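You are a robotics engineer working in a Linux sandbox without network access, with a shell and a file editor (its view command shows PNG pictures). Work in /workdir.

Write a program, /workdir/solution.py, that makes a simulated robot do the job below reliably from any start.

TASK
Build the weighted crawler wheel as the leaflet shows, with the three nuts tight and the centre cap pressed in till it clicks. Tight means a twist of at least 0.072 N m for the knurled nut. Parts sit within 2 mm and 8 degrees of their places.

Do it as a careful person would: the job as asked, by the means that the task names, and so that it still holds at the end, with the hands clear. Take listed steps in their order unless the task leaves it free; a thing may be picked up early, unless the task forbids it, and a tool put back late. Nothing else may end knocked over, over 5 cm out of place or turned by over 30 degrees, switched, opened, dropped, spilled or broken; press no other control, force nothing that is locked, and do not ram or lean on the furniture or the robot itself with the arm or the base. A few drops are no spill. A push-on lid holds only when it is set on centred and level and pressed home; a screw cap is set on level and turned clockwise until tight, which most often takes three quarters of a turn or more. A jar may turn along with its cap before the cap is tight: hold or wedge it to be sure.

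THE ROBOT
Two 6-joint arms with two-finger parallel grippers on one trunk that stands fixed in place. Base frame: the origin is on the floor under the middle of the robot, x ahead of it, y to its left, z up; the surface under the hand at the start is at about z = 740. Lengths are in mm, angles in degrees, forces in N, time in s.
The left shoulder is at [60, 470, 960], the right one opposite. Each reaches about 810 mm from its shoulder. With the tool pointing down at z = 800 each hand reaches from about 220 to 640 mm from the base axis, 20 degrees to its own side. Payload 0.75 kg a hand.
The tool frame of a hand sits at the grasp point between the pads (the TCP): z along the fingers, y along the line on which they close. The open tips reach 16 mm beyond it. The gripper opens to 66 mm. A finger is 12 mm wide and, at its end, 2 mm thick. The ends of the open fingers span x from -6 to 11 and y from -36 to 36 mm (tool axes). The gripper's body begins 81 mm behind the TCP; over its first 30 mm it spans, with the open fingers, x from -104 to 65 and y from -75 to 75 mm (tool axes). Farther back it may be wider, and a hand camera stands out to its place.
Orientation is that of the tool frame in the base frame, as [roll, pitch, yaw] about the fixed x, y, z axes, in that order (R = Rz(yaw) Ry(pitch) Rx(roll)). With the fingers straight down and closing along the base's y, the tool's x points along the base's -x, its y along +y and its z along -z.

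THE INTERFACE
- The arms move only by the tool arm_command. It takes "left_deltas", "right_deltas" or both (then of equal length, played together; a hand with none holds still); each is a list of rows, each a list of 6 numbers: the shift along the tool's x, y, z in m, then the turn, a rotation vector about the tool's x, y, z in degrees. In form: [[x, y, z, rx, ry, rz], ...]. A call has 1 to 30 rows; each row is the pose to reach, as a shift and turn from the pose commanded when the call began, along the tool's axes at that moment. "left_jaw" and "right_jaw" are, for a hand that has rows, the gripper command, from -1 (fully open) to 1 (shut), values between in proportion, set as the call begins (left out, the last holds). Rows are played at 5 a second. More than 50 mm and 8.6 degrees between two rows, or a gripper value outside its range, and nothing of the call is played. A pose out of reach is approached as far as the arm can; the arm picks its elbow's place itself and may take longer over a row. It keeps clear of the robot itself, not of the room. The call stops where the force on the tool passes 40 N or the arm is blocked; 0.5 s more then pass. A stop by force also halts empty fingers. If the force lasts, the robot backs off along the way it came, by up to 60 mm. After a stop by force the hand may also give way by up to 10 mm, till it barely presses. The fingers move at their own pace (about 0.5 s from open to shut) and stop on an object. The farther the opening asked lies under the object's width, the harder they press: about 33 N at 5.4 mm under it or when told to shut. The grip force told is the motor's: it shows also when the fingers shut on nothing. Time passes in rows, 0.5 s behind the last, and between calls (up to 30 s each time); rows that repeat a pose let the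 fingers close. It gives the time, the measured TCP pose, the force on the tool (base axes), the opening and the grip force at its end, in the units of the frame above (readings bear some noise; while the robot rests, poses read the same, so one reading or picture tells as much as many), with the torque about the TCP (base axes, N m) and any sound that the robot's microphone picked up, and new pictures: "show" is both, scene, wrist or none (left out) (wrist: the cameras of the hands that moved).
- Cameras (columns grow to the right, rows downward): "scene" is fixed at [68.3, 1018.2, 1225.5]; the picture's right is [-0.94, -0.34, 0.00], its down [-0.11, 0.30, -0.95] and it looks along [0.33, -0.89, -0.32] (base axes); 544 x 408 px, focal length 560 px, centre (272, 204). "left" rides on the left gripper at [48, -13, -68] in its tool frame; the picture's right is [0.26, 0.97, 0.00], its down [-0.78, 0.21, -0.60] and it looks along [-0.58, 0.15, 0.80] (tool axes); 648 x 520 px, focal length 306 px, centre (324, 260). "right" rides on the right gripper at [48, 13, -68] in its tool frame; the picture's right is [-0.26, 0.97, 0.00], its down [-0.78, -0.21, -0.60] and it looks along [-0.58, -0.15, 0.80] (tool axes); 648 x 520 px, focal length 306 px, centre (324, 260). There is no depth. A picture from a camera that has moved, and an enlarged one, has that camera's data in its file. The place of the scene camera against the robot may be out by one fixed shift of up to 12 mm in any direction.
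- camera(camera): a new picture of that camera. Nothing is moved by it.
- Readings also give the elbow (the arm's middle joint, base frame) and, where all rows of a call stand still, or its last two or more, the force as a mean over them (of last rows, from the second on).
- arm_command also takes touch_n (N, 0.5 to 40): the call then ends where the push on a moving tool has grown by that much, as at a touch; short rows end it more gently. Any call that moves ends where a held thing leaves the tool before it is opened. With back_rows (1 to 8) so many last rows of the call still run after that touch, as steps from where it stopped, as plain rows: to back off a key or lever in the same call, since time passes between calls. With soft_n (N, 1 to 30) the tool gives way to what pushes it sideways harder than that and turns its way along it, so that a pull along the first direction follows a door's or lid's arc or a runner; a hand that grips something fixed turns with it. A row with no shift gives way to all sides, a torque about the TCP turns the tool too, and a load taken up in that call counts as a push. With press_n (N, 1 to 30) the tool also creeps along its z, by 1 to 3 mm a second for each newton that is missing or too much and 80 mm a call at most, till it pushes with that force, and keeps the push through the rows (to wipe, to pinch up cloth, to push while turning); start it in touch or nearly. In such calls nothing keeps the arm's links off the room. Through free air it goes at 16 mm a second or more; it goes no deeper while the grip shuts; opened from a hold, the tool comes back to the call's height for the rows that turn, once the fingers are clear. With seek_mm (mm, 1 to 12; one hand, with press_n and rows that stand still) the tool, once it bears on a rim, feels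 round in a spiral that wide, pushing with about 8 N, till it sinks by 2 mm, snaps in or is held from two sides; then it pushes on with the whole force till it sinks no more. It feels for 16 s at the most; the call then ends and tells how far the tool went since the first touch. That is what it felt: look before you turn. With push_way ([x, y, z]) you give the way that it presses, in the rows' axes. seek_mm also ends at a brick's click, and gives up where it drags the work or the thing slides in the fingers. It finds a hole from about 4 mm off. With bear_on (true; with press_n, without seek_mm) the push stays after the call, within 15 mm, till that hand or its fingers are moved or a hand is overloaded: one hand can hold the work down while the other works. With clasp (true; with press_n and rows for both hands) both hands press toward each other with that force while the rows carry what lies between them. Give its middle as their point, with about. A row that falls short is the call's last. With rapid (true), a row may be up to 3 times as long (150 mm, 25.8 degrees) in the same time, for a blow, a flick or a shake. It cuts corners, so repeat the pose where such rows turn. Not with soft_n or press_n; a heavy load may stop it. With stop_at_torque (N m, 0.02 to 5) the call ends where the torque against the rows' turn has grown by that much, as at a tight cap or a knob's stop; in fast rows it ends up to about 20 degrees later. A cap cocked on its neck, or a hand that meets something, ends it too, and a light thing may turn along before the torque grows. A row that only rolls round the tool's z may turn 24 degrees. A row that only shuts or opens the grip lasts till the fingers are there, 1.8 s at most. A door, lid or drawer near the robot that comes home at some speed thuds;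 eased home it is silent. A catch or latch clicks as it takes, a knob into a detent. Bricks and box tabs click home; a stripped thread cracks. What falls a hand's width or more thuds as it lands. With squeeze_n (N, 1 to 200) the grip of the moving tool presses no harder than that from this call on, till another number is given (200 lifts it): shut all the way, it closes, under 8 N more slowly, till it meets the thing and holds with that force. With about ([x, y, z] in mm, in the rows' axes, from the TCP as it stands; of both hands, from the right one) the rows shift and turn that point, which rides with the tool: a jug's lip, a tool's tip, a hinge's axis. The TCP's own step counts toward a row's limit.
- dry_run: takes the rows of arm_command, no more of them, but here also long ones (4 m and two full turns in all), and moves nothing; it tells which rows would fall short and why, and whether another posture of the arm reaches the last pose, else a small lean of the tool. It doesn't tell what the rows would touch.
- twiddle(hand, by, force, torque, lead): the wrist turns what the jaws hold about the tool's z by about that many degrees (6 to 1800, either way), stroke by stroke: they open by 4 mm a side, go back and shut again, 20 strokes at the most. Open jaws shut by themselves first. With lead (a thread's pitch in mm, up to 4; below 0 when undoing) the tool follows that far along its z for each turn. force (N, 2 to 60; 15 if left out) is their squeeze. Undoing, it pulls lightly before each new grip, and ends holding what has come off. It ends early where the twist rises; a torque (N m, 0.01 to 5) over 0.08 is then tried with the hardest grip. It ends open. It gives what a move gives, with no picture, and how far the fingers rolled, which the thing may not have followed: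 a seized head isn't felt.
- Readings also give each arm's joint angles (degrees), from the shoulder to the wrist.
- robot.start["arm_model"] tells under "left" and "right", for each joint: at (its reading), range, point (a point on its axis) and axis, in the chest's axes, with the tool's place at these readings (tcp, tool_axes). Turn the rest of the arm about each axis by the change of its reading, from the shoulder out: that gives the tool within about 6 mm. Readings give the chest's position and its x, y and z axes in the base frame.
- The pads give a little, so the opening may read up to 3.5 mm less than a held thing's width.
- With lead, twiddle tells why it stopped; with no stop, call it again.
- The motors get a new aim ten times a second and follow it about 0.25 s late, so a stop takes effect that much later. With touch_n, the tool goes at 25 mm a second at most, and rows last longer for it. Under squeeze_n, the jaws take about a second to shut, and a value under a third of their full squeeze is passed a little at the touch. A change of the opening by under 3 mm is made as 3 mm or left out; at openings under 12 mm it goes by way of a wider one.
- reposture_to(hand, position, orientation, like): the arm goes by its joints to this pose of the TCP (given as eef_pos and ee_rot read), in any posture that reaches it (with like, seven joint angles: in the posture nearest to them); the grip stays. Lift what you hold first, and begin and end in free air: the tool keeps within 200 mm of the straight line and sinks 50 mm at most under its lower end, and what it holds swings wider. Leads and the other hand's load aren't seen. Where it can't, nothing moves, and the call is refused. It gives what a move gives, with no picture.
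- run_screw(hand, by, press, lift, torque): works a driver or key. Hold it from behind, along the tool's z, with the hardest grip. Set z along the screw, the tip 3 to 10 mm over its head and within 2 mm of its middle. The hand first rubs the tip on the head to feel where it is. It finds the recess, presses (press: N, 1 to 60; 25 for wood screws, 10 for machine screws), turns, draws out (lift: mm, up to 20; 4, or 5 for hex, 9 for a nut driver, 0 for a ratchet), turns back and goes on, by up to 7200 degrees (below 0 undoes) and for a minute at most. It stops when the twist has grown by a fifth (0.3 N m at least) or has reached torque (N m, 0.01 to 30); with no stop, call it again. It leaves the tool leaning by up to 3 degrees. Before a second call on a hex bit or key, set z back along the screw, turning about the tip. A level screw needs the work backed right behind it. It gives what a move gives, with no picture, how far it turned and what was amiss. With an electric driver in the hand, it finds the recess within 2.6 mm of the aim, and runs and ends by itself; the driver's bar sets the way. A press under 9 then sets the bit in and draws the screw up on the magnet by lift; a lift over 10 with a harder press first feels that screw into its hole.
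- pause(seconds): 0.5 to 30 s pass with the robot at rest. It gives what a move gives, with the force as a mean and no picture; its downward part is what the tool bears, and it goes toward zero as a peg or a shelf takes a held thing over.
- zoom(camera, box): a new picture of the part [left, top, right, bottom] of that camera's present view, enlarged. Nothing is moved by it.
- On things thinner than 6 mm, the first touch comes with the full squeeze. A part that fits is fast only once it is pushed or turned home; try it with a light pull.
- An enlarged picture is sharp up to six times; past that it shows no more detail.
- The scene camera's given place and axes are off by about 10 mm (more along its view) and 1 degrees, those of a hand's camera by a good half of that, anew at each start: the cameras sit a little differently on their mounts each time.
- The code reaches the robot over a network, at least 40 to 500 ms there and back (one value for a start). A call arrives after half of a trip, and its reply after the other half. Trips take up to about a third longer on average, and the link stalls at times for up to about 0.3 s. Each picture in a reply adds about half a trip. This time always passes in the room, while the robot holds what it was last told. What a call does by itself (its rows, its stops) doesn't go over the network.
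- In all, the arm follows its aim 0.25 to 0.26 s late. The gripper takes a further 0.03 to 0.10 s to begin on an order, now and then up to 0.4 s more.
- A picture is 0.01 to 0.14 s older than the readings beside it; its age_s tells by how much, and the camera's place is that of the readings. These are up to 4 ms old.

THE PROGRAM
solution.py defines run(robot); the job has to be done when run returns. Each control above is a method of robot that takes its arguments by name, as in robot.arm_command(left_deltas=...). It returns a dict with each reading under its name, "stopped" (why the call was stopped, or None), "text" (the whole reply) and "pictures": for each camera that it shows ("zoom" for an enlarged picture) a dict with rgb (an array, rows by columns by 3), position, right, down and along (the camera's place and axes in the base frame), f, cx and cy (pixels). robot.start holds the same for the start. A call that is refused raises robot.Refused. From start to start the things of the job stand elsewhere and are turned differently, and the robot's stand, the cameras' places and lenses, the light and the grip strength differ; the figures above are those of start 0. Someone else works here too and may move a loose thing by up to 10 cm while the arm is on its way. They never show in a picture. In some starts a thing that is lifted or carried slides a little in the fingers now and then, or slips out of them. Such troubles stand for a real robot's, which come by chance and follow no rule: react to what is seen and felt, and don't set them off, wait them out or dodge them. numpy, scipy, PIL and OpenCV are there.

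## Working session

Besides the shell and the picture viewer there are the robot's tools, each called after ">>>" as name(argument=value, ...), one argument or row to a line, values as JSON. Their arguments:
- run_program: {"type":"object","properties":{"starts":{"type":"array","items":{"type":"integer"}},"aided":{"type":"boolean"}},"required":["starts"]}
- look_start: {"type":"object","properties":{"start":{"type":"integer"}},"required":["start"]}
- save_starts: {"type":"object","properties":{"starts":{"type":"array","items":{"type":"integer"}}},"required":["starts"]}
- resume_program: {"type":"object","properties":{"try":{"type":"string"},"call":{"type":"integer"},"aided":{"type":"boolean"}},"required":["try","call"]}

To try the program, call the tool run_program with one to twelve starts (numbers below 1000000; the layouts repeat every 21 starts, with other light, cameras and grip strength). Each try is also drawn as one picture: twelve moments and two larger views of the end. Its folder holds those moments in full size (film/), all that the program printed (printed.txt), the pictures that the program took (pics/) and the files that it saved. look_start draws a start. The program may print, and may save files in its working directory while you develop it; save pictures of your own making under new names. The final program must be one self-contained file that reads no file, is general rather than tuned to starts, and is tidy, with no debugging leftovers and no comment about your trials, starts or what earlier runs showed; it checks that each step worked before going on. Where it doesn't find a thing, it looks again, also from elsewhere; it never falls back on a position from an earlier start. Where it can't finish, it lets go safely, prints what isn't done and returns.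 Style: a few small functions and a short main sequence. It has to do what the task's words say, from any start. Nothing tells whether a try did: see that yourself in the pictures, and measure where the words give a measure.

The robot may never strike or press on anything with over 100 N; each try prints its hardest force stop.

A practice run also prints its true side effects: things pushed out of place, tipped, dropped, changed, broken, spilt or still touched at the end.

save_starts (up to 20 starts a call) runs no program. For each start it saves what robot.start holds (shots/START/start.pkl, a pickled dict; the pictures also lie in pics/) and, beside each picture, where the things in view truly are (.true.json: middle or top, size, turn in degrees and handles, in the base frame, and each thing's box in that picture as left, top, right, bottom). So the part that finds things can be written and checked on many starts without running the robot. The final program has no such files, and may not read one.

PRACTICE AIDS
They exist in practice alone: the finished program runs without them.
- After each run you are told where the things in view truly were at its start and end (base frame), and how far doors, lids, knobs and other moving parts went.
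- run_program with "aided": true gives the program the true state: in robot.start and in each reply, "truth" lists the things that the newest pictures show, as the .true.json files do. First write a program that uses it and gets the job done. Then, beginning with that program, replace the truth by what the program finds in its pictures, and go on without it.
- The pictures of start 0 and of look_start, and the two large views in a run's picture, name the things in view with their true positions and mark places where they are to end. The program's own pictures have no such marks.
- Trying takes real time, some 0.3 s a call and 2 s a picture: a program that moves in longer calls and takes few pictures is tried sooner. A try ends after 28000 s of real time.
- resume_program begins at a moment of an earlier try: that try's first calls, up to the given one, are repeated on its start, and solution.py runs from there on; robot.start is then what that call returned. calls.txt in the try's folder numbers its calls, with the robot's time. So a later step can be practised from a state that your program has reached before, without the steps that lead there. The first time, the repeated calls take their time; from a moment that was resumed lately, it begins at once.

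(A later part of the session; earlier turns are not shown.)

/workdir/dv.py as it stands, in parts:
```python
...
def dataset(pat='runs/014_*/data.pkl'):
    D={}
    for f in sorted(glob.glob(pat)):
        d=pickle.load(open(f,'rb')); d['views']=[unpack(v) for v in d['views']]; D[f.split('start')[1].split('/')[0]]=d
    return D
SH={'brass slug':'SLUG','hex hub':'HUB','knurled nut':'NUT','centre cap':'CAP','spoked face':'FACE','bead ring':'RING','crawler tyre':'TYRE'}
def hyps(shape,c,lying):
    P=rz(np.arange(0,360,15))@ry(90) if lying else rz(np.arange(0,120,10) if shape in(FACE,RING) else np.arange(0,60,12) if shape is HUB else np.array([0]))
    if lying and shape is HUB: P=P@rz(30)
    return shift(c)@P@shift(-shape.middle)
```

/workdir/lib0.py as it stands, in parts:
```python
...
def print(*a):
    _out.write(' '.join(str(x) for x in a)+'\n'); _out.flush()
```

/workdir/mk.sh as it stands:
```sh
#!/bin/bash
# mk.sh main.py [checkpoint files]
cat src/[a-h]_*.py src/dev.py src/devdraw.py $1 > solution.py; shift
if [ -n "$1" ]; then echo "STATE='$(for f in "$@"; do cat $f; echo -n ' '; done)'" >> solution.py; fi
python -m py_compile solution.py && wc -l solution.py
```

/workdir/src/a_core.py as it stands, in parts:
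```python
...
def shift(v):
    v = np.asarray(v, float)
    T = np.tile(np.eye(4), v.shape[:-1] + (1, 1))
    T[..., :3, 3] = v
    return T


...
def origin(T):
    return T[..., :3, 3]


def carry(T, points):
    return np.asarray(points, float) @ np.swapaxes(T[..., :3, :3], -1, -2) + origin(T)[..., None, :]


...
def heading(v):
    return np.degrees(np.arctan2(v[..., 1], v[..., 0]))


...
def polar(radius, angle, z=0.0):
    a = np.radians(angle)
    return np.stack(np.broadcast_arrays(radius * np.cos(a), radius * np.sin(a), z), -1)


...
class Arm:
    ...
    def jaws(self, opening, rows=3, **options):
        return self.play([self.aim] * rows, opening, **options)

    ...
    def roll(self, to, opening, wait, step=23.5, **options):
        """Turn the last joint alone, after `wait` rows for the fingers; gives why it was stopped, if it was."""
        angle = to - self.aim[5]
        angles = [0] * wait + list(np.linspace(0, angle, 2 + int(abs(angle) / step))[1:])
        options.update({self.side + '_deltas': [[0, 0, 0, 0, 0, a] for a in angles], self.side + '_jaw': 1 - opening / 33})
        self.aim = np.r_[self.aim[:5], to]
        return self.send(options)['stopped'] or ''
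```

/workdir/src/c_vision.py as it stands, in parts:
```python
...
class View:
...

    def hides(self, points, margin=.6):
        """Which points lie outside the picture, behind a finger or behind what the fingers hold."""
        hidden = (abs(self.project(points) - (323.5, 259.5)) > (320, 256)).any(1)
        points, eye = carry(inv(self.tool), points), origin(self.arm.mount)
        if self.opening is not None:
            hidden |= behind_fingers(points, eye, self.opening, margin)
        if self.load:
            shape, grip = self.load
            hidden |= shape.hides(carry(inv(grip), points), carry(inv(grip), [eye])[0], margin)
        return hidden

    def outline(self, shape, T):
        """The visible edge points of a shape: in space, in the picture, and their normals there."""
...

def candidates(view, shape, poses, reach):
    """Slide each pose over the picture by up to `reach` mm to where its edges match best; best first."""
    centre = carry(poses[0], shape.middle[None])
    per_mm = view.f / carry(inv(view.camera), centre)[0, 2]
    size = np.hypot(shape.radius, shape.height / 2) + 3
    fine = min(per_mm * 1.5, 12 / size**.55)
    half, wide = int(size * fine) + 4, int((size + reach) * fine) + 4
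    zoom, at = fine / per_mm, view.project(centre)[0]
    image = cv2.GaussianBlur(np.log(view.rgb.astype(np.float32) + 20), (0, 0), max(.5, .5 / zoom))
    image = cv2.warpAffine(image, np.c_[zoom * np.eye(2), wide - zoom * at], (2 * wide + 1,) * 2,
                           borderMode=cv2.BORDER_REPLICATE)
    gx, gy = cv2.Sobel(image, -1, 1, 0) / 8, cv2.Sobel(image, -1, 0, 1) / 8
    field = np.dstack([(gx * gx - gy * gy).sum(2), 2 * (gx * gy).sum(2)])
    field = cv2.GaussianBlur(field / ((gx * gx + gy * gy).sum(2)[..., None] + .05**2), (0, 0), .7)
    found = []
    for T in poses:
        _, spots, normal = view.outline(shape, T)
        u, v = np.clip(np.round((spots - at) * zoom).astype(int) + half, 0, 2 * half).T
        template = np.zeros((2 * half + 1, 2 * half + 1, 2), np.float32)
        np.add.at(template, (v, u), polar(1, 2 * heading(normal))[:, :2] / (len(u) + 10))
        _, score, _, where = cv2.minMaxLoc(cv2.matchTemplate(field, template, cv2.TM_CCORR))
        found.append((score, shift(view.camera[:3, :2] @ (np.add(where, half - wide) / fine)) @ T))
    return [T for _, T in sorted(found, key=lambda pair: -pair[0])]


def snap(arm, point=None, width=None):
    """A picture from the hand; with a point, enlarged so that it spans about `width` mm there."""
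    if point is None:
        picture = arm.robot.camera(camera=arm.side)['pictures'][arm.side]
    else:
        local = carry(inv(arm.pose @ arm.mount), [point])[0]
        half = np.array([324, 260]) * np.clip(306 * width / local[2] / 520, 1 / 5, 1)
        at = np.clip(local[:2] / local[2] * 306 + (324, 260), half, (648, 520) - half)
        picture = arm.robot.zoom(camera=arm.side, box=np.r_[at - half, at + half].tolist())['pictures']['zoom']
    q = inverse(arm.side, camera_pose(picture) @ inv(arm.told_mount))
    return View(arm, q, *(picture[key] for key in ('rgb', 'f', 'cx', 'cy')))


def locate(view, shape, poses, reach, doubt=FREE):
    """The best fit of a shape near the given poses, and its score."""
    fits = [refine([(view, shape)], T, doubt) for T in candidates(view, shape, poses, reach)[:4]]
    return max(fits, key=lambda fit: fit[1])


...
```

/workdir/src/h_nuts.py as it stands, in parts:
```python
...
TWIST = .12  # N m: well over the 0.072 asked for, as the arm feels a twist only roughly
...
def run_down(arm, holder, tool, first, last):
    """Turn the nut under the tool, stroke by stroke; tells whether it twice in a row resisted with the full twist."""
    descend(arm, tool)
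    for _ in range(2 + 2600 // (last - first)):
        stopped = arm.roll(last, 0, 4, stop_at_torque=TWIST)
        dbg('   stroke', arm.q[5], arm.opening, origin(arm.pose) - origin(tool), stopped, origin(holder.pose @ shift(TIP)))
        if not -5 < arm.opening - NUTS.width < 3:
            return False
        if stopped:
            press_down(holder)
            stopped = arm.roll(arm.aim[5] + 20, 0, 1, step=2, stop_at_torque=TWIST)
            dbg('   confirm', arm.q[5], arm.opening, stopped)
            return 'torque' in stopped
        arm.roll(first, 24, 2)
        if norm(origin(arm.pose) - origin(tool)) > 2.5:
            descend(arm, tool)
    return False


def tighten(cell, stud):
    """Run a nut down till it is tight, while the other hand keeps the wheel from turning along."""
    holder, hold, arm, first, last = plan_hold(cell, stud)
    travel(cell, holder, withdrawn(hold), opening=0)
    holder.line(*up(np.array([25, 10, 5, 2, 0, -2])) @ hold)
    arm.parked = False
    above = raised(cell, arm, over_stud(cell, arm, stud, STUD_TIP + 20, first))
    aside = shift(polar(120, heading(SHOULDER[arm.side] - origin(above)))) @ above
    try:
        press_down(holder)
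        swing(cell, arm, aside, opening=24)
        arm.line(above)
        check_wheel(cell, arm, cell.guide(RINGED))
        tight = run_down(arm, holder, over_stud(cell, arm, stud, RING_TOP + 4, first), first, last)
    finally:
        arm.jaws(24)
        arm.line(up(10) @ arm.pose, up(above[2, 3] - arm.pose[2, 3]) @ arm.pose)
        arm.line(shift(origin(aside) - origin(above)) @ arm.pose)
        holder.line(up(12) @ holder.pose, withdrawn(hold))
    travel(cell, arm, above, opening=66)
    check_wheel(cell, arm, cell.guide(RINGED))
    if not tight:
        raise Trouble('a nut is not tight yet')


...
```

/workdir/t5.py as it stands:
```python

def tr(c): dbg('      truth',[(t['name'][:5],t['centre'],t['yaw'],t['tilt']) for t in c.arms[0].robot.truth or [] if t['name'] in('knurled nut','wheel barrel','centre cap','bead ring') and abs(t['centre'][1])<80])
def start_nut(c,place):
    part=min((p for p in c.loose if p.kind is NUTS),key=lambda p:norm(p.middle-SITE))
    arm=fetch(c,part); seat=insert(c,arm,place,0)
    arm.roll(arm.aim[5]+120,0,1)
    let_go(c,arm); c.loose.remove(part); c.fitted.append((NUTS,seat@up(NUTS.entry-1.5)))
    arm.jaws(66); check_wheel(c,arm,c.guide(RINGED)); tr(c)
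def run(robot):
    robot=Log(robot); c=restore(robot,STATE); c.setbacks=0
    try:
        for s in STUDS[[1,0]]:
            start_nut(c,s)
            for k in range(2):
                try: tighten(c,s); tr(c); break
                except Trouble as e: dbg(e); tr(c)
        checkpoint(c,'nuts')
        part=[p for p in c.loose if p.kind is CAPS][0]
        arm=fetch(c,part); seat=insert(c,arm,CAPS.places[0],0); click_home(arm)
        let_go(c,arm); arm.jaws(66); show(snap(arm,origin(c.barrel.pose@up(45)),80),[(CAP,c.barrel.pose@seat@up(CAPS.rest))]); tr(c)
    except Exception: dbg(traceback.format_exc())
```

>>> resume_program(
  try="018_start21",
  call=309,
  aided=true,
)

```text
start 21: the program ran to its end; ended at 618 s after 20 calls; force stops 0; side effects: none; picture: runs/024_start21/film.png
truly, at the start (base frame, mm): wheel barrel middle [568.0, -83.0, 765.0], turned -81.0 degrees; brass slug middle [506.0, 118.0, 762.0], turned -89.0 degrees; brass slug middle [533.0, -192.0, 755.0], turned 91.0 degrees; brass slug middle [550.0, 63.0, 762.0], turned 147.0 degrees; brass slug middle [514.0, -154.0, 755.0], turned 52.0 degrees; brass slug middle [584.0, 31.0, 762.0], turned 30.0 degrees; brass slug middle [477.0, -70.0, 755.0], turned -99.0 degrees; hex hub middle [600.0, 144.0, 760.0], turned 173.0 degrees; spoked face middle [466.0, 282.0, 747.0], turned -108.0 degrees; crawler tyre middle [590.0, -288.0, 768.0], turned -86.0 degrees; bead ring middle [464.0, -288.0, 757.0], turned -92.0 degrees; knurled nut middle [436.0, -503.0, 745.0], turned 152.0 degrees; knurled nut middle [316.0, -277.0, 745.0], turned 169.0 degrees; knurled nut middle [279.0, -330.0, 745.0], turned -46.0 degrees; centre cap middle [437.0, -445.0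, 755.0], turned 78.0 degrees; wheel tyre board middle [530.0, -345.0, 747.0], turned -92.0 degrees
truly, at the end (base frame, mm): wheel barrel middle [325.0, -4.0, 765.0], turned -96.0 degrees; brass slug middle [327.0, 13.0, 759.0], turned -60.0 degrees; brass slug middle [533.0, -192.0, 755.0], turned 91.0 degrees; brass slug middle [550.0, 63.0, 762.0], turned 147.0 degrees; brass slug middle [514.0, -154.0, 755.0], turned 52.0 degrees; brass slug middle [584.0, 31.0, 762.0], turned 30.0 degrees; brass slug middle [341.0, 4.0, 759.0], turned 168.0 degrees; hex hub middle [325.0, -4.0, 757.0], turned 84.0 degrees; spoked face middle [324.0, -3.0, 773.0], turned 144.0 degrees; crawler tyre middle [325.0, -4.0, 762.0], turned -32.0 degrees; bead ring middle [325.0, -4.0, 783.0], turned -96.0 degrees; knurled nut middle [316.0, 17.0, 795.0], turned -157.0 degrees; knurled nut middle [279.0, -330.0, 745.0], turned -46.0 degrees; centre cap middle [439.0, -443.0, 755.0], turned 51.0 degrees; wheel weight board middle [536.0, 108.0, 747.0], turned -89.0 degrees; yellow phase lead middle [603.0, 407.0, 750.0]
```

```bash
cd /workdir; cat runs/024_start21/dbg.txt | cut -c1-220 | tail -n +7
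```

```text
[320 603s c2]    wheel 90 0.82 [-1.18  1.95 -0.16] [ 1.02 -0.37  0.74]
[321 605s c2]    over [-1.09  0.06 54.11]
[322 608s c2]    peck [ 0.1  -0.64 50.74] [-3.7, -8.2, 1.7]
[327 616s c2]    wheel 90 0.23 [-9.34 -5.69 -5.21] [-0.37  0.52 -3.31]
[328 616s c2]    wheel 170 0.48 [-10.41  -7.82  -9.47] [  0.06   1.   -34.71]
[329 616s c2]    wheel 90 0.25 [-9.44 -5.94 -4.67] [-0.35  0.64 -3.22]
[329 616s c2] Traceback (most recent call last):
  File "solution.py", line 1291, in run
    start_nut(c,s)
    ~~~~~~~~~^^^^^
  File "solution.py", line 1286, in start_nut
    arm.jaws(66); check_wheel(c,arm,c.guide(RINGED)); tr(c)
                  ~~~~~~~~~~~^^^^^^^^^^^^^^^^^^^^^^^
  File "solution.py", line 1013, in check_wheel
    raise Trouble('the wheel is not where it was')
<run_path>.Trouble: the wheel is not where it was
```

```bash
cd /workdir && python - <<'E'
s=open('src/c_vision.py').read()
i=s.index('def candidates'); j=s.index('def snap')
s=s[:i]+'''def candidates(view, shape, poses, reach):
    """Slide each pose on the level by up to `reach` mm to where its edges match the picture best; best first."""
    centre = carry(poses[0], shape.fixed[:, :3]).mean(0)
    per_mm = view.f / norm(centre - origin(view.camera))
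    size = np.hypot(shape.radius, shape.height / 2) + 3
    fine = min(per_mm * 1.5, 12 / size**.55)
    half, wide = int(1.3 * size * fine) + 4, int((1.3 * size + reach) * fine) + 4
    plane = view.plane(centre - (wide / fine, wide / fine, 0), 1 / fine)
    image = cv2.GaussianBlur(np.log(view.rgb.astype(np.float32) + 20), (0, 0), max(.5, .5 * per_mm / fine))
    image = cv2.warpPerspective(image, plane, (2 * wide + 1,) * 2, flags=cv2.INTER_LINEAR | cv2.WARP_INVERSE_MAP,
                                borderMode=cv2.BORDER_REPLICATE)
    gx, gy = cv2.Sobel(image, -1, 1, 0) / 8, cv2.Sobel(image, -1, 0, 1) / 8
    field = np.dstack([(gx * gx - gy * gy).sum(2), 2 * (gx * gy).sum(2)])
    field = cv2.GaussianBlur(field / ((gx * gx + gy * gy).sum(2)[..., None] + .05**2), (0, 0), .7)
    found = []
    for T in poses:
        _, at, normal = view.outline(shape, T)
        if len(at) >= 8:
            spots, ahead = cv2.perspectiveTransform(np.array([at, at + normal[:, ::-1] * (1, -1)]), inv(plane))
            u, v = np.clip(np.round(spots).astype(int) + half - wide, 0, 2 * half).T
            template = np.zeros((2 * half + 1, 2 * half + 1, 2), np.float32)
            np.add.at(template, (v, u), polar(-1, 2 * heading(ahead - spots))[:, :2] / (len(u) + 10))
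            _, score, _, where = cv2.minMaxLoc(cv2.matchTemplate(field, template, cv2.TM_CCORR))
            found.append((score, shift((*np.add(where, half - wide) / fine, 0)) @ T))
    return [T for _, T in sorted(found, key=lambda pair: -pair[0])] or [poses[0]]


'''+s[j:]
s=s.replace('''    def hides(self, points, margin=.6):''','''    def plane(self, corner, pitch):
        """The homography to the picture from a level grid with its first point at the corner."""
        lens = np.c_[self.f * np.eye(3, 2), (*self.centre, 1)]
        return lens @ (inv(self.camera) @ shift(corner))[:3, (0, 1, 3)] * (pitch, pitch, 1)

    def hides(self, points, margin=.6):''')
open('src/c_vision.py','w').write(s)
s=open('src/h_nuts.py').read()
s=s.replace("arm.roll(last, 0, 4, stop_at_torque=TWIST)","arm.roll(last, 0, 5, squeeze_n=11, stop_at_torque=TWIST / 2)")
s=s.replace("arm.roll(arm.aim[5] + 20, 0, 1, step=2, stop_at_torque=TWIST)","arm.roll(arm.aim[5] + 22, 0, 4, step=2, squeeze_n=200, stop_at_torque=TWIST)")
s=s.replace("        arm.jaws(24)\n","        arm.jaws(24, squeeze_n=200)\n")
open('src/h_nuts.py','w').write(s)
s=open('t5.py').read()
s=s.replace("arm.roll(arm.aim[5]+120,0,1)","arm.roll(arm.aim[5]+120,0,3,squeeze_n=10); arm.jaws(20,squeeze_n=200)")
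open('t5.py','w').write(s)
E
./mk.sh t5.py runs/018_start21/ck_0309_ring.txt; cat dv.py; cat rf2.py | head -40; ls runs/014_start29 | head -20; ls runs/024_start21/pics; cat runs/024_start21/pics/*378*.json 2>/dev/null | head -c 600
```

```text
1307 solution.py
for f in('a_core','b_shapes','c_vision','devdraw'): exec(open(f'src/{f}.py').read())
import pickle,glob,time
np.set_printoptions(precision=2,suppress=True,linewidth=200)
def unpack(d):
    v=View.__new__(View); v.__dict__.update(d); v.covers=[]; v.arm=type('A',(),dict(mount=d['mount'],side=d['side'])); return v
def dataset(pat='runs/014_*/data.pkl'):
    D={}
    for f in sorted(glob.glob(pat)):
        d=pickle.load(open(f,'rb')); d['views']=[unpack(v) for v in d['views']]; D[f.split('start')[1].split('/')[0]]=d
    return D
SH={'brass slug':'SLUG','hex hub':'HUB','knurled nut':'NUT','centre cap':'CAP','spoked face':'FACE','bead ring':'RING','crawler tyre':'TYRE'}
def hyps(shape,c,lying):
    P=rz(np.arange(0,360,15))@ry(90) if lying else rz(np.arange(0,120,10) if shape in(FACE,RING) else np.arange(0,60,12) if shape is HUB else np.array([0]))
    if lying and shape is HUB: P=P@rz(30)
    return shift(c)@P@shift(-shape.middle)
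src=open('rf.py').read(); exec(src[:src.index('D=dataset()')])
M['hex hub']=(dict(f=12,c=.4,e=11.4,b=2.15,L=25.8),lambda p:Shape([*hexagon(p['f'],p['c']),*hexagon(p['f'],p['L']-p['c']),*hexagon(p['e'],0),*hexagon(p['e'],p['L']),arc(p['b'],0),arc(p['b'],p['L']),*[segment(polar(p['f']/3**.5,a,0),polar(p['f']/3**.5,a,26),10) for a in range(0,360,60)]],[],[tube(p['f']/2+.05,p['c'],p['L']-p['c']),tube(p['e']/2+.05,0,p['L'])]))
M['knurled nut']=(dict(r=6.5,rt=6.3,k=2,c=5.7,b=2.2,s=3,L=11),lambda p:Shape([arc(p['rt'],p['k']),arc(p['rt'],p['L']),arc(p['c'],0),arc(p['s'],0),arc(p['b'],p['L'])],[tube(p['r'],p['k'],p['L'])],[tube(p['c'],0,p['k'])]))
M['crawler tyre']=(dict(b=27.5,z=39,z0=3,r=59,s=7,r2=59,s2=7),lambda p:Shape([arc(p['b'],p['z']),arc(p['b'],p['z0']),arc(p['r'],42-p['s']),arc(p['r2'],p['s2'])],[],[tube(min(p['r'],p['r2']),p['s2'],42-p['s'],p['b']+.3),tube(50,p['z0'],p['z'],p['b'])]))
D=dataset()
for name,(p,mk) in M.items():
    if len(sys.argv)>1 and not any(a in name for a in sys.argv[1:]): continue
    V=[v for d in D.values() for v in d['views'] if v.kind==name and v.t['tilt'] in(0,90)]; sh=mk(p)
    for v in V:
        H=hyps(globals()[SH[name]],v.t['centre'],v.t['tilt']>30)
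        v.T,v.sc=max([refine([(v,sh)],T) for T in candidates(v,sh,H,15)[:4]],key=lambda f:f[1])
        c=carry(v.T,[sh.middle])[0]; ray=c-origin(v.camera)
        if v.t['tilt']==0:
            v.T=shift(c)@rz(heading(v.T[:,0]))@shift(-sh.middle); z=v.t['foot_top_z'][0]+sh.middle[2]; v.d=np.array([20,20,.15,.2,.2,30])
        else: z=v.t['centre'][2]+(.4 if 'nut' in name else 0); v.d=np.array([20,20,.15,30,30,30])
        v.T=v.P=shift(ray*(z-.2-c[2])/ray[2])@v.T
        v.T,v.sc=refine([(v,sh)],v.T,v.d,(5,3,2,2),v.P)
    med=np.median([v.sc for v in V]); V=[v for v in V if v.sc>.75*med][:20]
    def tot(p,keep=False):
        sh=mk(p); r=[refine([(v,sh)],v.T,v.d,(3,2,2),v.P) for v in V]
        if keep:
            for v,x in zip(V,r): v.T,v.sc=x
        return np.mean([x[1] for x in r])
    best=tot(p,True); print(name,len(V),'start %.3f'%best)
    for st in(.4,.2,.1,.05,.1,.05):
        if 'tyre' in name: st*=3
        for k in p:
            for sg in(1,-1):
                while 1:
                    q=dict(p); q[k]=round(q[k]+sg*st,3); s=tot(q)
                    if s>best+.001: p=q; best=tot(p,True)
                    else: break
    sh=mk(p); print('  ',p,'%.3f'%best)
    for v in V: v.F=refine([(v,sh)],v.T,FREE,(5,3,2,2))[0]
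    print('   free dz',np.array([(carry(v.F,[sh.middle])-carry(v.P,[sh.middle]))[0,2] for v in V]),'lean',np.array([lean(v.F) for v in V]).round(1))
calls.txt
data.pkl
dbg.txt
film
film.png
pics
printed.txt
solution.py
361_zoom.json
361_zoom.png
368_zoom.json
368_zoom.png
369_zoom.json
369_zoom.png
377_zoom.json
377_zoom.png
378_zoom.json
378_zoom.png
379_zoom.json
379_zoom.png
{"position": [303.6, -30.0, 906.4], "right": [-0.9692, 0.246, -0.007], "down": [0.1957, 0.7878, 0.5839], "along": [0.1491, 0.5646, -0.8117], "f": 388.9, "cx": 400.8, "cy": 330.1, "age_s": 0.111}
```

```bash
cd /workdir && sed -i 's/v.covers=\[\];/v.load=None;/' dv.py && cat > q1.py <<'E'
exec(open('dv.py').read())
D=dataset(); t=time.time(); out={}
for k,d in D.items():
    for v in d['views']:
        if getattr(v,'kind',None) in SH:
            sh=globals()[SH[v.kind]]
            T,sc=locate(v,sh,hyps(sh,v.t['centre'],v.t['tilt']>30),14)
            out.setdefault(v.kind,[]).append((sc,norm(carry(T,[sh.middle])[0]-v.t['centre'])))
for k,o in out.items(): o=np.array(o); print(k,len(o),np.sort(o[:,0])[:8],np.median(o[:,0]).round(2),np.sort(o[:,1])[-4:])
print(time.time()-t); print({k:(list(d.keys()),len(d['views'])) for k,d in D.items()}); print([ (getattr(v,'kind',None),v.rgb.shape,round(v.f)) for v in D['29']['views']][:30])
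E
python q1.py
```

```text
centre cap 8 [0.25 0.39 0.81 0.83 0.85 0.86 0.87 0.88] 0.84 [6.8  7.24 8.88 9.82]
brass slug 20 [0.6  0.63 0.81 0.88 0.88 0.89 0.89 0.89] 0.9 [ 8.59  8.83  8.92 10.01]
spoked face 8 [0.11 0.74 0.74 0.86 0.91 0.92 0.93 0.93] 0.89 [ 7.36  8.62  8.85 18.03]
hex hub 8 [0.69 0.76 0.79 0.79 0.81 0.81 0.81 0.86] 0.8 [7.32 7.45 7.87 8.1 ]
crawler tyre 12 [0.32 0.4  0.51 0.69 0.69 0.7  0.7  0.71] 0.7 [ 8.1  10.13 10.82 11.04]
knurled nut 24 [0.66 0.7  0.75 0.78 0.78 0.8  0.8  0.81] 0.85 [ 9.08  9.29  9.49 10.36]
bead ring 8 [0.73 0.75 0.86 0.88 0.88 0.88 0.9  0.9 ] 0.88 [5.86 7.51 8.4  8.96]
7.257554292678833
{'29': (['views', 'truth', 'barrel'], 41), '34': (['views', 'truth', 'barrel'], 39), '36': (['views', 'truth', 'barrel'], 41), '38': (['views', 'truth', 'barrel'], 39)}
[('survey', (520, 648, 3), 306), ('survey', (520, 648, 3), 306), ('survey', (520, 648, 3), 306), ('survey', (520, 648, 3), 306), ('survey', (520, 648, 3), 306), ('survey', (520, 648, 3), 306), ('survey', (520, 648, 3), 306), ('survey', (520, 648, 3), 306), ('survey', (520, 648, 3), 306), ('survey', (520, 648, 3), 306), ('survey', (520, 648, 3), 306), ('survey', (520, 648, 3), 306), ('survey', (520, 648, 3), 306), ('survey', (520, 648, 3), 306), ('survey', (520, 648, 3), 306), ('survey', (520, 648, 3), 306), ('survey', (520, 648, 3), 306), ('survey', (520, 648, 3), 306), ('centre cap', (520, 648, 3), 1532), ('centre cap', (520, 648, 3), 1532), ('brass slug', (520, 648, 3), 1532), ('brass slug', (520, 648, 3), 1532), ('spoked face', (520, 648, 3), 1091), ('spoked face', (520, 648, 3), 971), ('brass slug', (520, 648, 3), 1506), ('brass slug', (520, 648, 3), 1532), ('hex hub', (520, 648, 3), 1532), ('hex hub', (520, 648, 3), 1358), ('crawler tyre', (520, 648, 3), 628), ('crawler tyre',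 (520, 648, 3), 626)]
```

>>> resume_program(
  try="018_start21",
  call=309,
  aided=true,
)

```text
start 21: the program ran to its end; ended at 1161 s after 196 calls; force stops 0; side effects: none; picture: runs/025_start21/film.png
truly, at the start (base frame, mm): wheel barrel middle [568.0, -83.0, 765.0], turned -81.0 degrees; brass slug middle [506.0, 118.0, 762.0], turned -89.0 degrees; brass slug middle [533.0, -192.0, 755.0], turned 91.0 degrees; brass slug middle [550.0, 63.0, 762.0], turned 147.0 degrees; brass slug middle [514.0, -154.0, 755.0], turned 52.0 degrees; brass slug middle [584.0, 31.0, 762.0], turned 30.0 degrees; brass slug middle [477.0, -70.0, 755.0], turned -99.0 degrees; hex hub middle [600.0, 144.0, 760.0], turned 173.0 degrees; spoked face middle [466.0, 282.0, 747.0], turned -108.0 degrees; crawler tyre middle [590.0, -288.0, 768.0], turned -86.0 degrees; bead ring middle [464.0, -288.0, 757.0], turned -92.0 degrees; knurled nut middle [436.0, -503.0, 745.0], turned 152.0 degrees; knurled nut middle [316.0, -277.0, 745.0], turned 169.0 degrees; knurled nut middle [279.0, -330.0, 745.0], turned -46.0 degrees; centre cap middle [437.0, -445.0, 755.0], turned 78.0 degrees; wheel tyre board middle [530.0, -345.0, 747.0], turned -92.0 degrees
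truly, at the end (base frame, mm): wheel barrel middle [342.0, -2.0, 765.0], turned -65.0 degrees; brass slug middle [334.0, 14.0, 759.0], turned -30.0 degrees; brass slug middle [533.0, -192.0, 755.0], turned 91.0 degrees; brass slug middle [550.0, 63.0, 762.0], turned 147.0 degrees; brass slug middle [514.0, -154.0, 755.0], turned 52.0 degrees; brass slug middle [584.0, 31.0, 762.0], turned 30.0 degrees; brass slug middle [351.0, 13.0, 759.0], turned -162.0 degrees; spoked face middle [341.0, -1.0, 773.0], turned 175.0 degrees; crawler tyre middle [342.0, -1.0, 762.0], turned -1.0 degrees; bead ring middle [342.0, -1.0, 783.0], turned -65.0 degrees; knurled nut middle [323.0, 12.0, 791.0], turned -65.0 degrees; knurled nut middle [363.0, 8.0, 791.0], turned -138.0 degrees; centre cap middle [341.0, -1.0, 785.0], turned 96.0 degrees; wheel weight board middle [536.0, 108.0, 747.0], turned -89.0 degrees; yellow phase lead middle [603.0, 407.0, 750.0]; blue phase lead middle [604.0, 317.0, 750.0]
```

```bash
cd /workdir; cat runs/025_start21/dbg.txt | cut -c1-220 | tail -n +7
```

```text
[320 603s c2]    wheel 90 0.77 [-1.48  2.33  0.17] [ 1.48  0.61 -0.6 ]
[321 605s c2]    over [ 1.15  0.68 54.38]
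[322 608s c2]    peck [ 0.97 -1.13 49.78] [4.8, 8.5, 3.0]
[323 611s c2]    peck [ 1.13 -0.5  49.78] [-0.6, -1.0, 1.6]
[329 620s c2]    wheel 90 0.78 [-0.55  0.93 -0.08] [-0.44  0.26 -2.56]
[329 620s c2]       truth [('wheel', [335.0, 5.0, 765.0], -65.0, 0), ('bead ', [335.0, 6.0, 783.0], -65.0, 0), ('knurl', [316.0, 19.0, 795.0], -160.0, 0)]
[329 620s c3] hold -34.93 133 318.83 right -160 150 [  35.43   57.87   75.99   76.53   78.31 -134.27] 72.00 -54.40 r 23.98
[332 632s c3]    press 5 12.00 [350.   -11.08 791.42]
[333 634s c3]    press 9 10.70 [349.93 -10.6  791.4 ]
[334 636s c3]    press 12 13.30 [350.36  -9.4  791.21]
[335 639s c3]    press 15 21.10 [350.98  -8.73 791.21]
[338 648s c3]    wheel 90 0.69 [ 0.27 -0.3   0.25] [ 0.16 -0.3  -0.39]
[339 651s c3]       descend [1.24 0.27 0.13]
[340 658s c3]    stroke 149.53 11.40 [ 0.19 -0.46  0.13]  [351.07  -8.51 791.33]
[342 669s c3]    stroke 149.68 11.80 [1.07 0.54 0.33]  [351.06  -8.5  791.25]
[344 681s c3]    stroke 149.71 11.80 [1.08 0.15 0.43]  [351.08  -8.5  791.25]
[346 693s c3]    stroke 149.61 11.80 [1.08 0.15 0.33]  [351.05  -8.49 791.28]
[348 704s c3]    stroke 149.51 11.80 [1.08 0.24 0.63]  [351.17  -8.48 791.27]
[350 715s c3]    stroke 149.58 11.80 [0.28 0.14 0.83]  [351.17  -8.48 791.27]
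[352 727s c3]    # arm_command stopped in row 18 (left hand): the held thing left the tool; the commanded pose is now the measured one ['stopped in row 18 (left hand): the held thing left the tool; the commanded pose is 
[352 727s c3]    stroke 110.32 0.00 [4.85 1.36 1.11] stopped in row 18 (left hand): the held thing left the tool; the commanded pose is now the measured one [350.93  -8.49 791.6 ]
[362 753s c4]    wheel 90 0.73 [-3.68 -0.86 -0.09] [ 0.29 -0.43  3.04]
[362 753s c4] a nut is not tight yet
[362 753s c4]       truth [('wheel', [331.0, 4.0, 765.0], -62.0, 0), ('bead ', [332.0, 5.0, 783.0], -62.0, 0), ('knurl', [312.0, 17.0, 791.0], -51.0, 0)]
[362 753s c5] hold -32.28 139 318.77 right -160 150 [  35.56   57.94   75.79   75.92   78.97 -134.28] 72.00 -53.38 r 23.99
[366 772s c5]    press 5 8.40 [347.64 -10.83 791.36]
[367 774s c5]    press 9 11.60 [348.07  -9.64 791.15]
[368 776s c5]    press 12 13.90 [348.19  -9.3  791.1 ]
[369 779s c5]    press 15 16.80 [348.75  -7.98 791.02]
[372 788s c5]    wheel 90 0.73 [ 0.26  0.05 -0.26] [0.03 0.29 0.03]
[373 791s c5]       descend [-0.07 -0.98 -0.05]
[374 796s c5]    # arm_command stopped in row 13 (left hand): the torque grew by the amount asked; the commanded pose is now the measured one ['stopped in row 13 (left hand): the torque grew by the amount asked; the comm
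[374 796s c5]    stroke -18.28 4.90 [-6.58 -0.5  -0.19] stopped in row 13 (left hand): the torque grew by the amount asked; the commanded pose is now the measured one [348.22  -8.26 791.88]
[383 818s c5]    wheel 90 0.80 [ 1.19 -5.08 -0.07] [-0.34 -0.24  4.6 ]
[383 818s c5] a nut is not tight yet
[383 818s c5]       truth [('wheel', [333.0, -1.0, 765.0], -58.0, 0), ('bead ', [333.0, 0.0, 783.0], -58.0, 0), ('knurl', [312.0, 10.0, 791.0], -59.0, 0)]
[383 818s c5] grip for knurled nut right -22.89 direct True tilt 0.00 [  33.09   15.97  139.65   -0.25   24.9  -133.4 ]
[387 834s c6]    observe knurled nut right 0.85 [ 279.68 -328.28  738.05] [ 0.59 -2.12 -1.45] 1.61
[387 834s c6] grip for knurled nut right -26.09 direct True tilt 0.00 [  32.6    16.22  139.8    -0.25   24.5  -133.9 ]
[389 839s c6]       descend [-0.6  -0.42  0.75]
[390 840s c6]    shut 11.00
[393 848s c6]    grip 0.83 11.00 [ 0.51 -0.06 18.26] [ 0.46 -0.07 -1.7 ] [ 0.88  0.62 -0.01]
[394 848s c6]    wheel 90 0.80 [-0.17  1.59  0.01] [ 0.73 -0.06 -0.17]
[395 851s c6]    over [-0.8   0.48 54.73]
[396 853s c6]    peck [ 0.48 -0.01 50.03] [-11.2, -17.3, -1.9]
[402 864s c7]    wheel 90 0.74 [ 1.69 -0.07 -0.22] [-1.3   0.33  1.18]
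[402 864s c7]       truth [('wheel', [334.0, 1.0, 765.0], -56.0, 0), ('bead ', [334.0, 1.0, 783.0], -56.0, 0), ('knurl', [313.0, 11.0, 791.0], -56.0, 0), ('knurl', [353.0, 14.0, 796.0], -112.0, 0)]
[402 864s c7] hold -146.64 31 118.62 right -160 0 [  40.98   44.73  109.49  112.68   60.48 -157.02] 72.00 -82.07 r 24.02
[405 876s c7]    press 5 7.90 [320.4  -15.45 791.04]
[406 878s c7]    press 9 12.60 [320.41 -15.22 790.98]
[407 880s c7]    press 12 17.50 [320.98 -15.3  790.81]
[410 890s c8]    wheel 90 0.74 [ 0.   -0.53  0.82] [ 0.11 -0.36  0.47]
[411 892s c8]       descend [ 0.9   0.86 -0.22]
[412 897s c8]    stroke -0.47 11.80 [-0.53 -0.24  0.18]  [320.56 -15.19 790.83]
[414 904s c8]    stroke -0.29 11.80 [-0.04  0.36  0.99]  [320.44 -15.19 791.03]
[416 912s c8]    stroke -0.40 11.80 [ 0.97 -0.94  1.16]  [320.44 -15.09 791.03]
[418 920s c8]    stroke -0.45 12.50 [1.47 0.07 0.96]  [320.24 -14.99 790.93]
[420 928s c8]    stroke -0.25 11.80 [ 1.06 -0.24  1.26]  [320.24 -14.89 791.03]
[422 935s c8]    stroke -0.40 11.80 [1.95 0.57 1.46]  [320.04 -14.79 791.03]
[424 943s c8]    stroke -0.17 11.80 [ 1.67 -0.24  1.76]  [319.92 -14.79 791.03]
[426 947s c8]       descend [ 1.   -0.38  0.48]
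[427 951s c8]    stroke -0.57 12.20 [1.95 0.87 0.47]  [319.61 -14.49 790.83]
[429 958s c8]    stroke -0.34 11.80 [ 1.67 -0.03  0.76]  [319.71 -14.49 790.83]
[431 966s c8]    stroke -0.12 12.50 [2.55 0.97 1.47]  [319.61 -14.49 790.83]
[433 974s c8]    stroke -0.17 11.80 [2.56 0.17 1.46]  [319.71 -14.49 790.83]
[435 981s c8]    stroke -0.65 12.50 [1.75 1.47 1.08]  [319.61 -14.49 790.83]
[437 988s c8]    stroke -0.57 11.40 [2.06 0.67 1.57]  [319.74 -14.49 790.83]
[439 993s c8]       descend [-0.02  1.65 -3.22]
[440 995s c8]       descend [1.29 0.3  2.28]
[441 997s c8]       descend [ 0.38  0.21 -0.92]
[442 1002s c8]    stroke -0.70 11.80 [ 1.64  1.07 -0.42]  [319.74 -14.59 790.73]
[444 1009s c8]    # arm_command stopped in row 8 (left hand): the held thing left the tool; the commanded pose is now the measured one ['stopped in row 8 (left hand): the held thing left the tool; the commanded pose is n
[444 1009s c8]    stroke -92.66 0.00 [-4.74 -5.76  1.36] stopped in row 8 (left hand): the held thing left the tool; the commanded pose is now the measured one [319.73 -14.47 791.05]
[453 1029s c8]    wheel 90 0.81 [ 2.63  1.76 -0.01] [0.07 0.15 0.88]
[453 1029s c8] a nut is not tight yet
[453 1029s c8]       truth [('wheel', [337.0, 2.0, 765.0], -55.0, 0), ('bead ', [337.0, 3.0, 783.0], -55.0, 0), ('knurl', [316.0, 12.0, 791.0], -56.0, 0), ('knurl', [356.0, 16.0, 791.0], -119.0, 0)]
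[453 1029s c9] hold -145.29 35 119.28 right -160 0 [  40.43   45.14  107.98  110.32   60.8  -155.5 ] 72.00 -80.84 r 24.00
[457 1048s c9]    press 5 8.10 [322.57 -14.62 790.97]
[458 1050s c9]    press 9 12.70 [323.13 -14.38 790.82]
[459 1052s c9]    press 12 14.10 [323.53 -14.05 790.85]
[462 1062s c9]    wheel 90 0.79 [ 0.23 -0.19  0.21] [ 0.18 -0.14  0.21]
[463 1064s c9]       descend [1.33 0.46 0.12]
[464 1069s c9]    # arm_command stopped in row 12 (left hand): the held thing left the tool; the commanded pose is now the measured one ['stopped in row 12 (left hand): the held thing left the tool; the commanded pose is
[464 1069s c9]    stroke -12.17 0.00 [ 0.    0.94 -0.17] stopped in row 12 (left hand): the held thing left the tool; the commanded pose is now the measured one [322.4  -14.35 791.07]
[473 1092s c9]    wheel 90 0.74 [ 4.51 -3.78 -0.05] [-0.49  0.2  -3.45]
[473 1092s c9] a nut is not tight yet
[473 1092s c9]       truth [('wheel', [342.0, -1.0, 765.0], -65.0, 0), ('bead ', [342.0, -1.0, 783.0], -65.0, 0), ('knurl', [323.0, 12.0, 791.0], -65.0, 0), ('knurl', [363.0, 8.0, 791.0], -138.0, 0)]
[474 1094s c9] ==== checkpoint nuts 1093.50
[474 1094s c10] grip for centre cap right -34.51 direct True tilt 0.00 [  4.13  26.62 112.77  -0.25  41.21   2.64]
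[477 1102s c10]    observe centre cap right 0.84 [ 431.01 -434.08  754.48] [-6.08  7.08 10.48] 89.91
[477 1102s c10] grip for centre cap right 76.85 direct False tilt 44.91 [-8.   53.51 75.46 20.66 92.2  21.44]
[479 1107s c10]    observe centre cap right 0.91 [ 431.17 -433.88  754.37] [ 0.16  0.19 -0.11] 89.97
[479 1107s c10] grip for centre cap right 74.95 direct False tilt 44.97 [-8.   53.59 75.36 20.7  92.27 21.47]
[481 1112s c10]       descend [ 1.29 -0.18  0.41]
[482 1114s c10]    shut 14.40
[483 1116s c10] put [ 485. -180.  740.] 0.00 [ 50.14  56.92  65.99 -44.54  78.03 122.65]
[485 1121s c10]    grip 0.90 14.40 [17.6  -0.21 25.05] [ 0.64 -0.18 -0.36] [ 0.3  -0.47 -0.53]
[486 1125s c10]    down [-0.08  1.14 -0.68]
[488 1129s c10] grip for centre cap right -32.05 direct True tilt 0.00 [34.11 47.11 73.24 -0.25 60.3  13.4 ]
[490 1133s c11]    observe centre cap right 0.83 [ 484.58 -178.64  739.93] [-0.32  0.22  0.62] 0.21
[490 1133s c11] grip for centre cap right -35.51 direct True tilt 0.00 [34.23 47.05 73.24 -0.25 60.37  2.74]
[492 1138s c11]       descend [ 0.72 -0.15  0.43]
[493 1140s c11]    shut 14.40
[496 1146s c11]    grip 0.89 14.40 [ 4.94  0.1  29.53] [ 0.76  0.06 -0.69] [ 0.16 -0.18 -0.  ]
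[497 1146s c12]    wheel 90 0.87 [-2.27  0.15  0.8 ] [ 0.4   1.37 -5.71]
[498 1149s c12]    over [-0.14 -1.54 43.29]
[499 1151s c12]    peck [ 0.09  0.64 35.  ] [3.8, 6.9, -1.3]
[500 1154s c12]    # arm_command None ['heard: snap']
[500 1154s c12]    click 6 [-6.3, -10.4, 8.5] [339.37   0.69 774.64]
[505 1161s c12]       truth [('wheel', [342.0, -2.0, 765.0], -65.0, 0), ('bead ', [342.0, -1.0, 783.0], -65.0, 0), ('knurl', [323.0, 12.0, 791.0], -65.0, 0), ('knurl', [363.0, 8.0, 791.0], -138.0, 0), ('centr', [341.0, -
```

```bash
cd /workdir; ls; wc -l src/*
```

```text
__pycache__
an1.py
an2.py
an3.py
an4.py
an5.py
an6.py
an7.py
an8.py
barrelobs.pkl
ctl.pkl
dv.py
f0.py
f1.py
f2.py
fingerfit.pkl
fingerpics.pkl
kin.py
lib0.py
m1.py
m2.py
m3.py
meas.py
mk.sh
mo.sh
mont.py
o1.py
o2.py
o3.py
o4.py
o5.py
off.py
off2.py
pics
q1.py
rf.py
rf2.py
runs
s0.py
shots
solution.py
src
src_old
start0
surveypics.pkl
t1.py
t2.py
t3.py
t4.py
t5.py
tab.py
v
  260 src/a_core.py
  144 src/b_shapes.py
  150 src/c_vision.py
  223 src/d_cell.py
   48 src/dev.py
   11 src/devdraw.py
  203 src/f_handle.py
  117 src/g_build.py
  129 src/h_nuts.py
 1285 total
```

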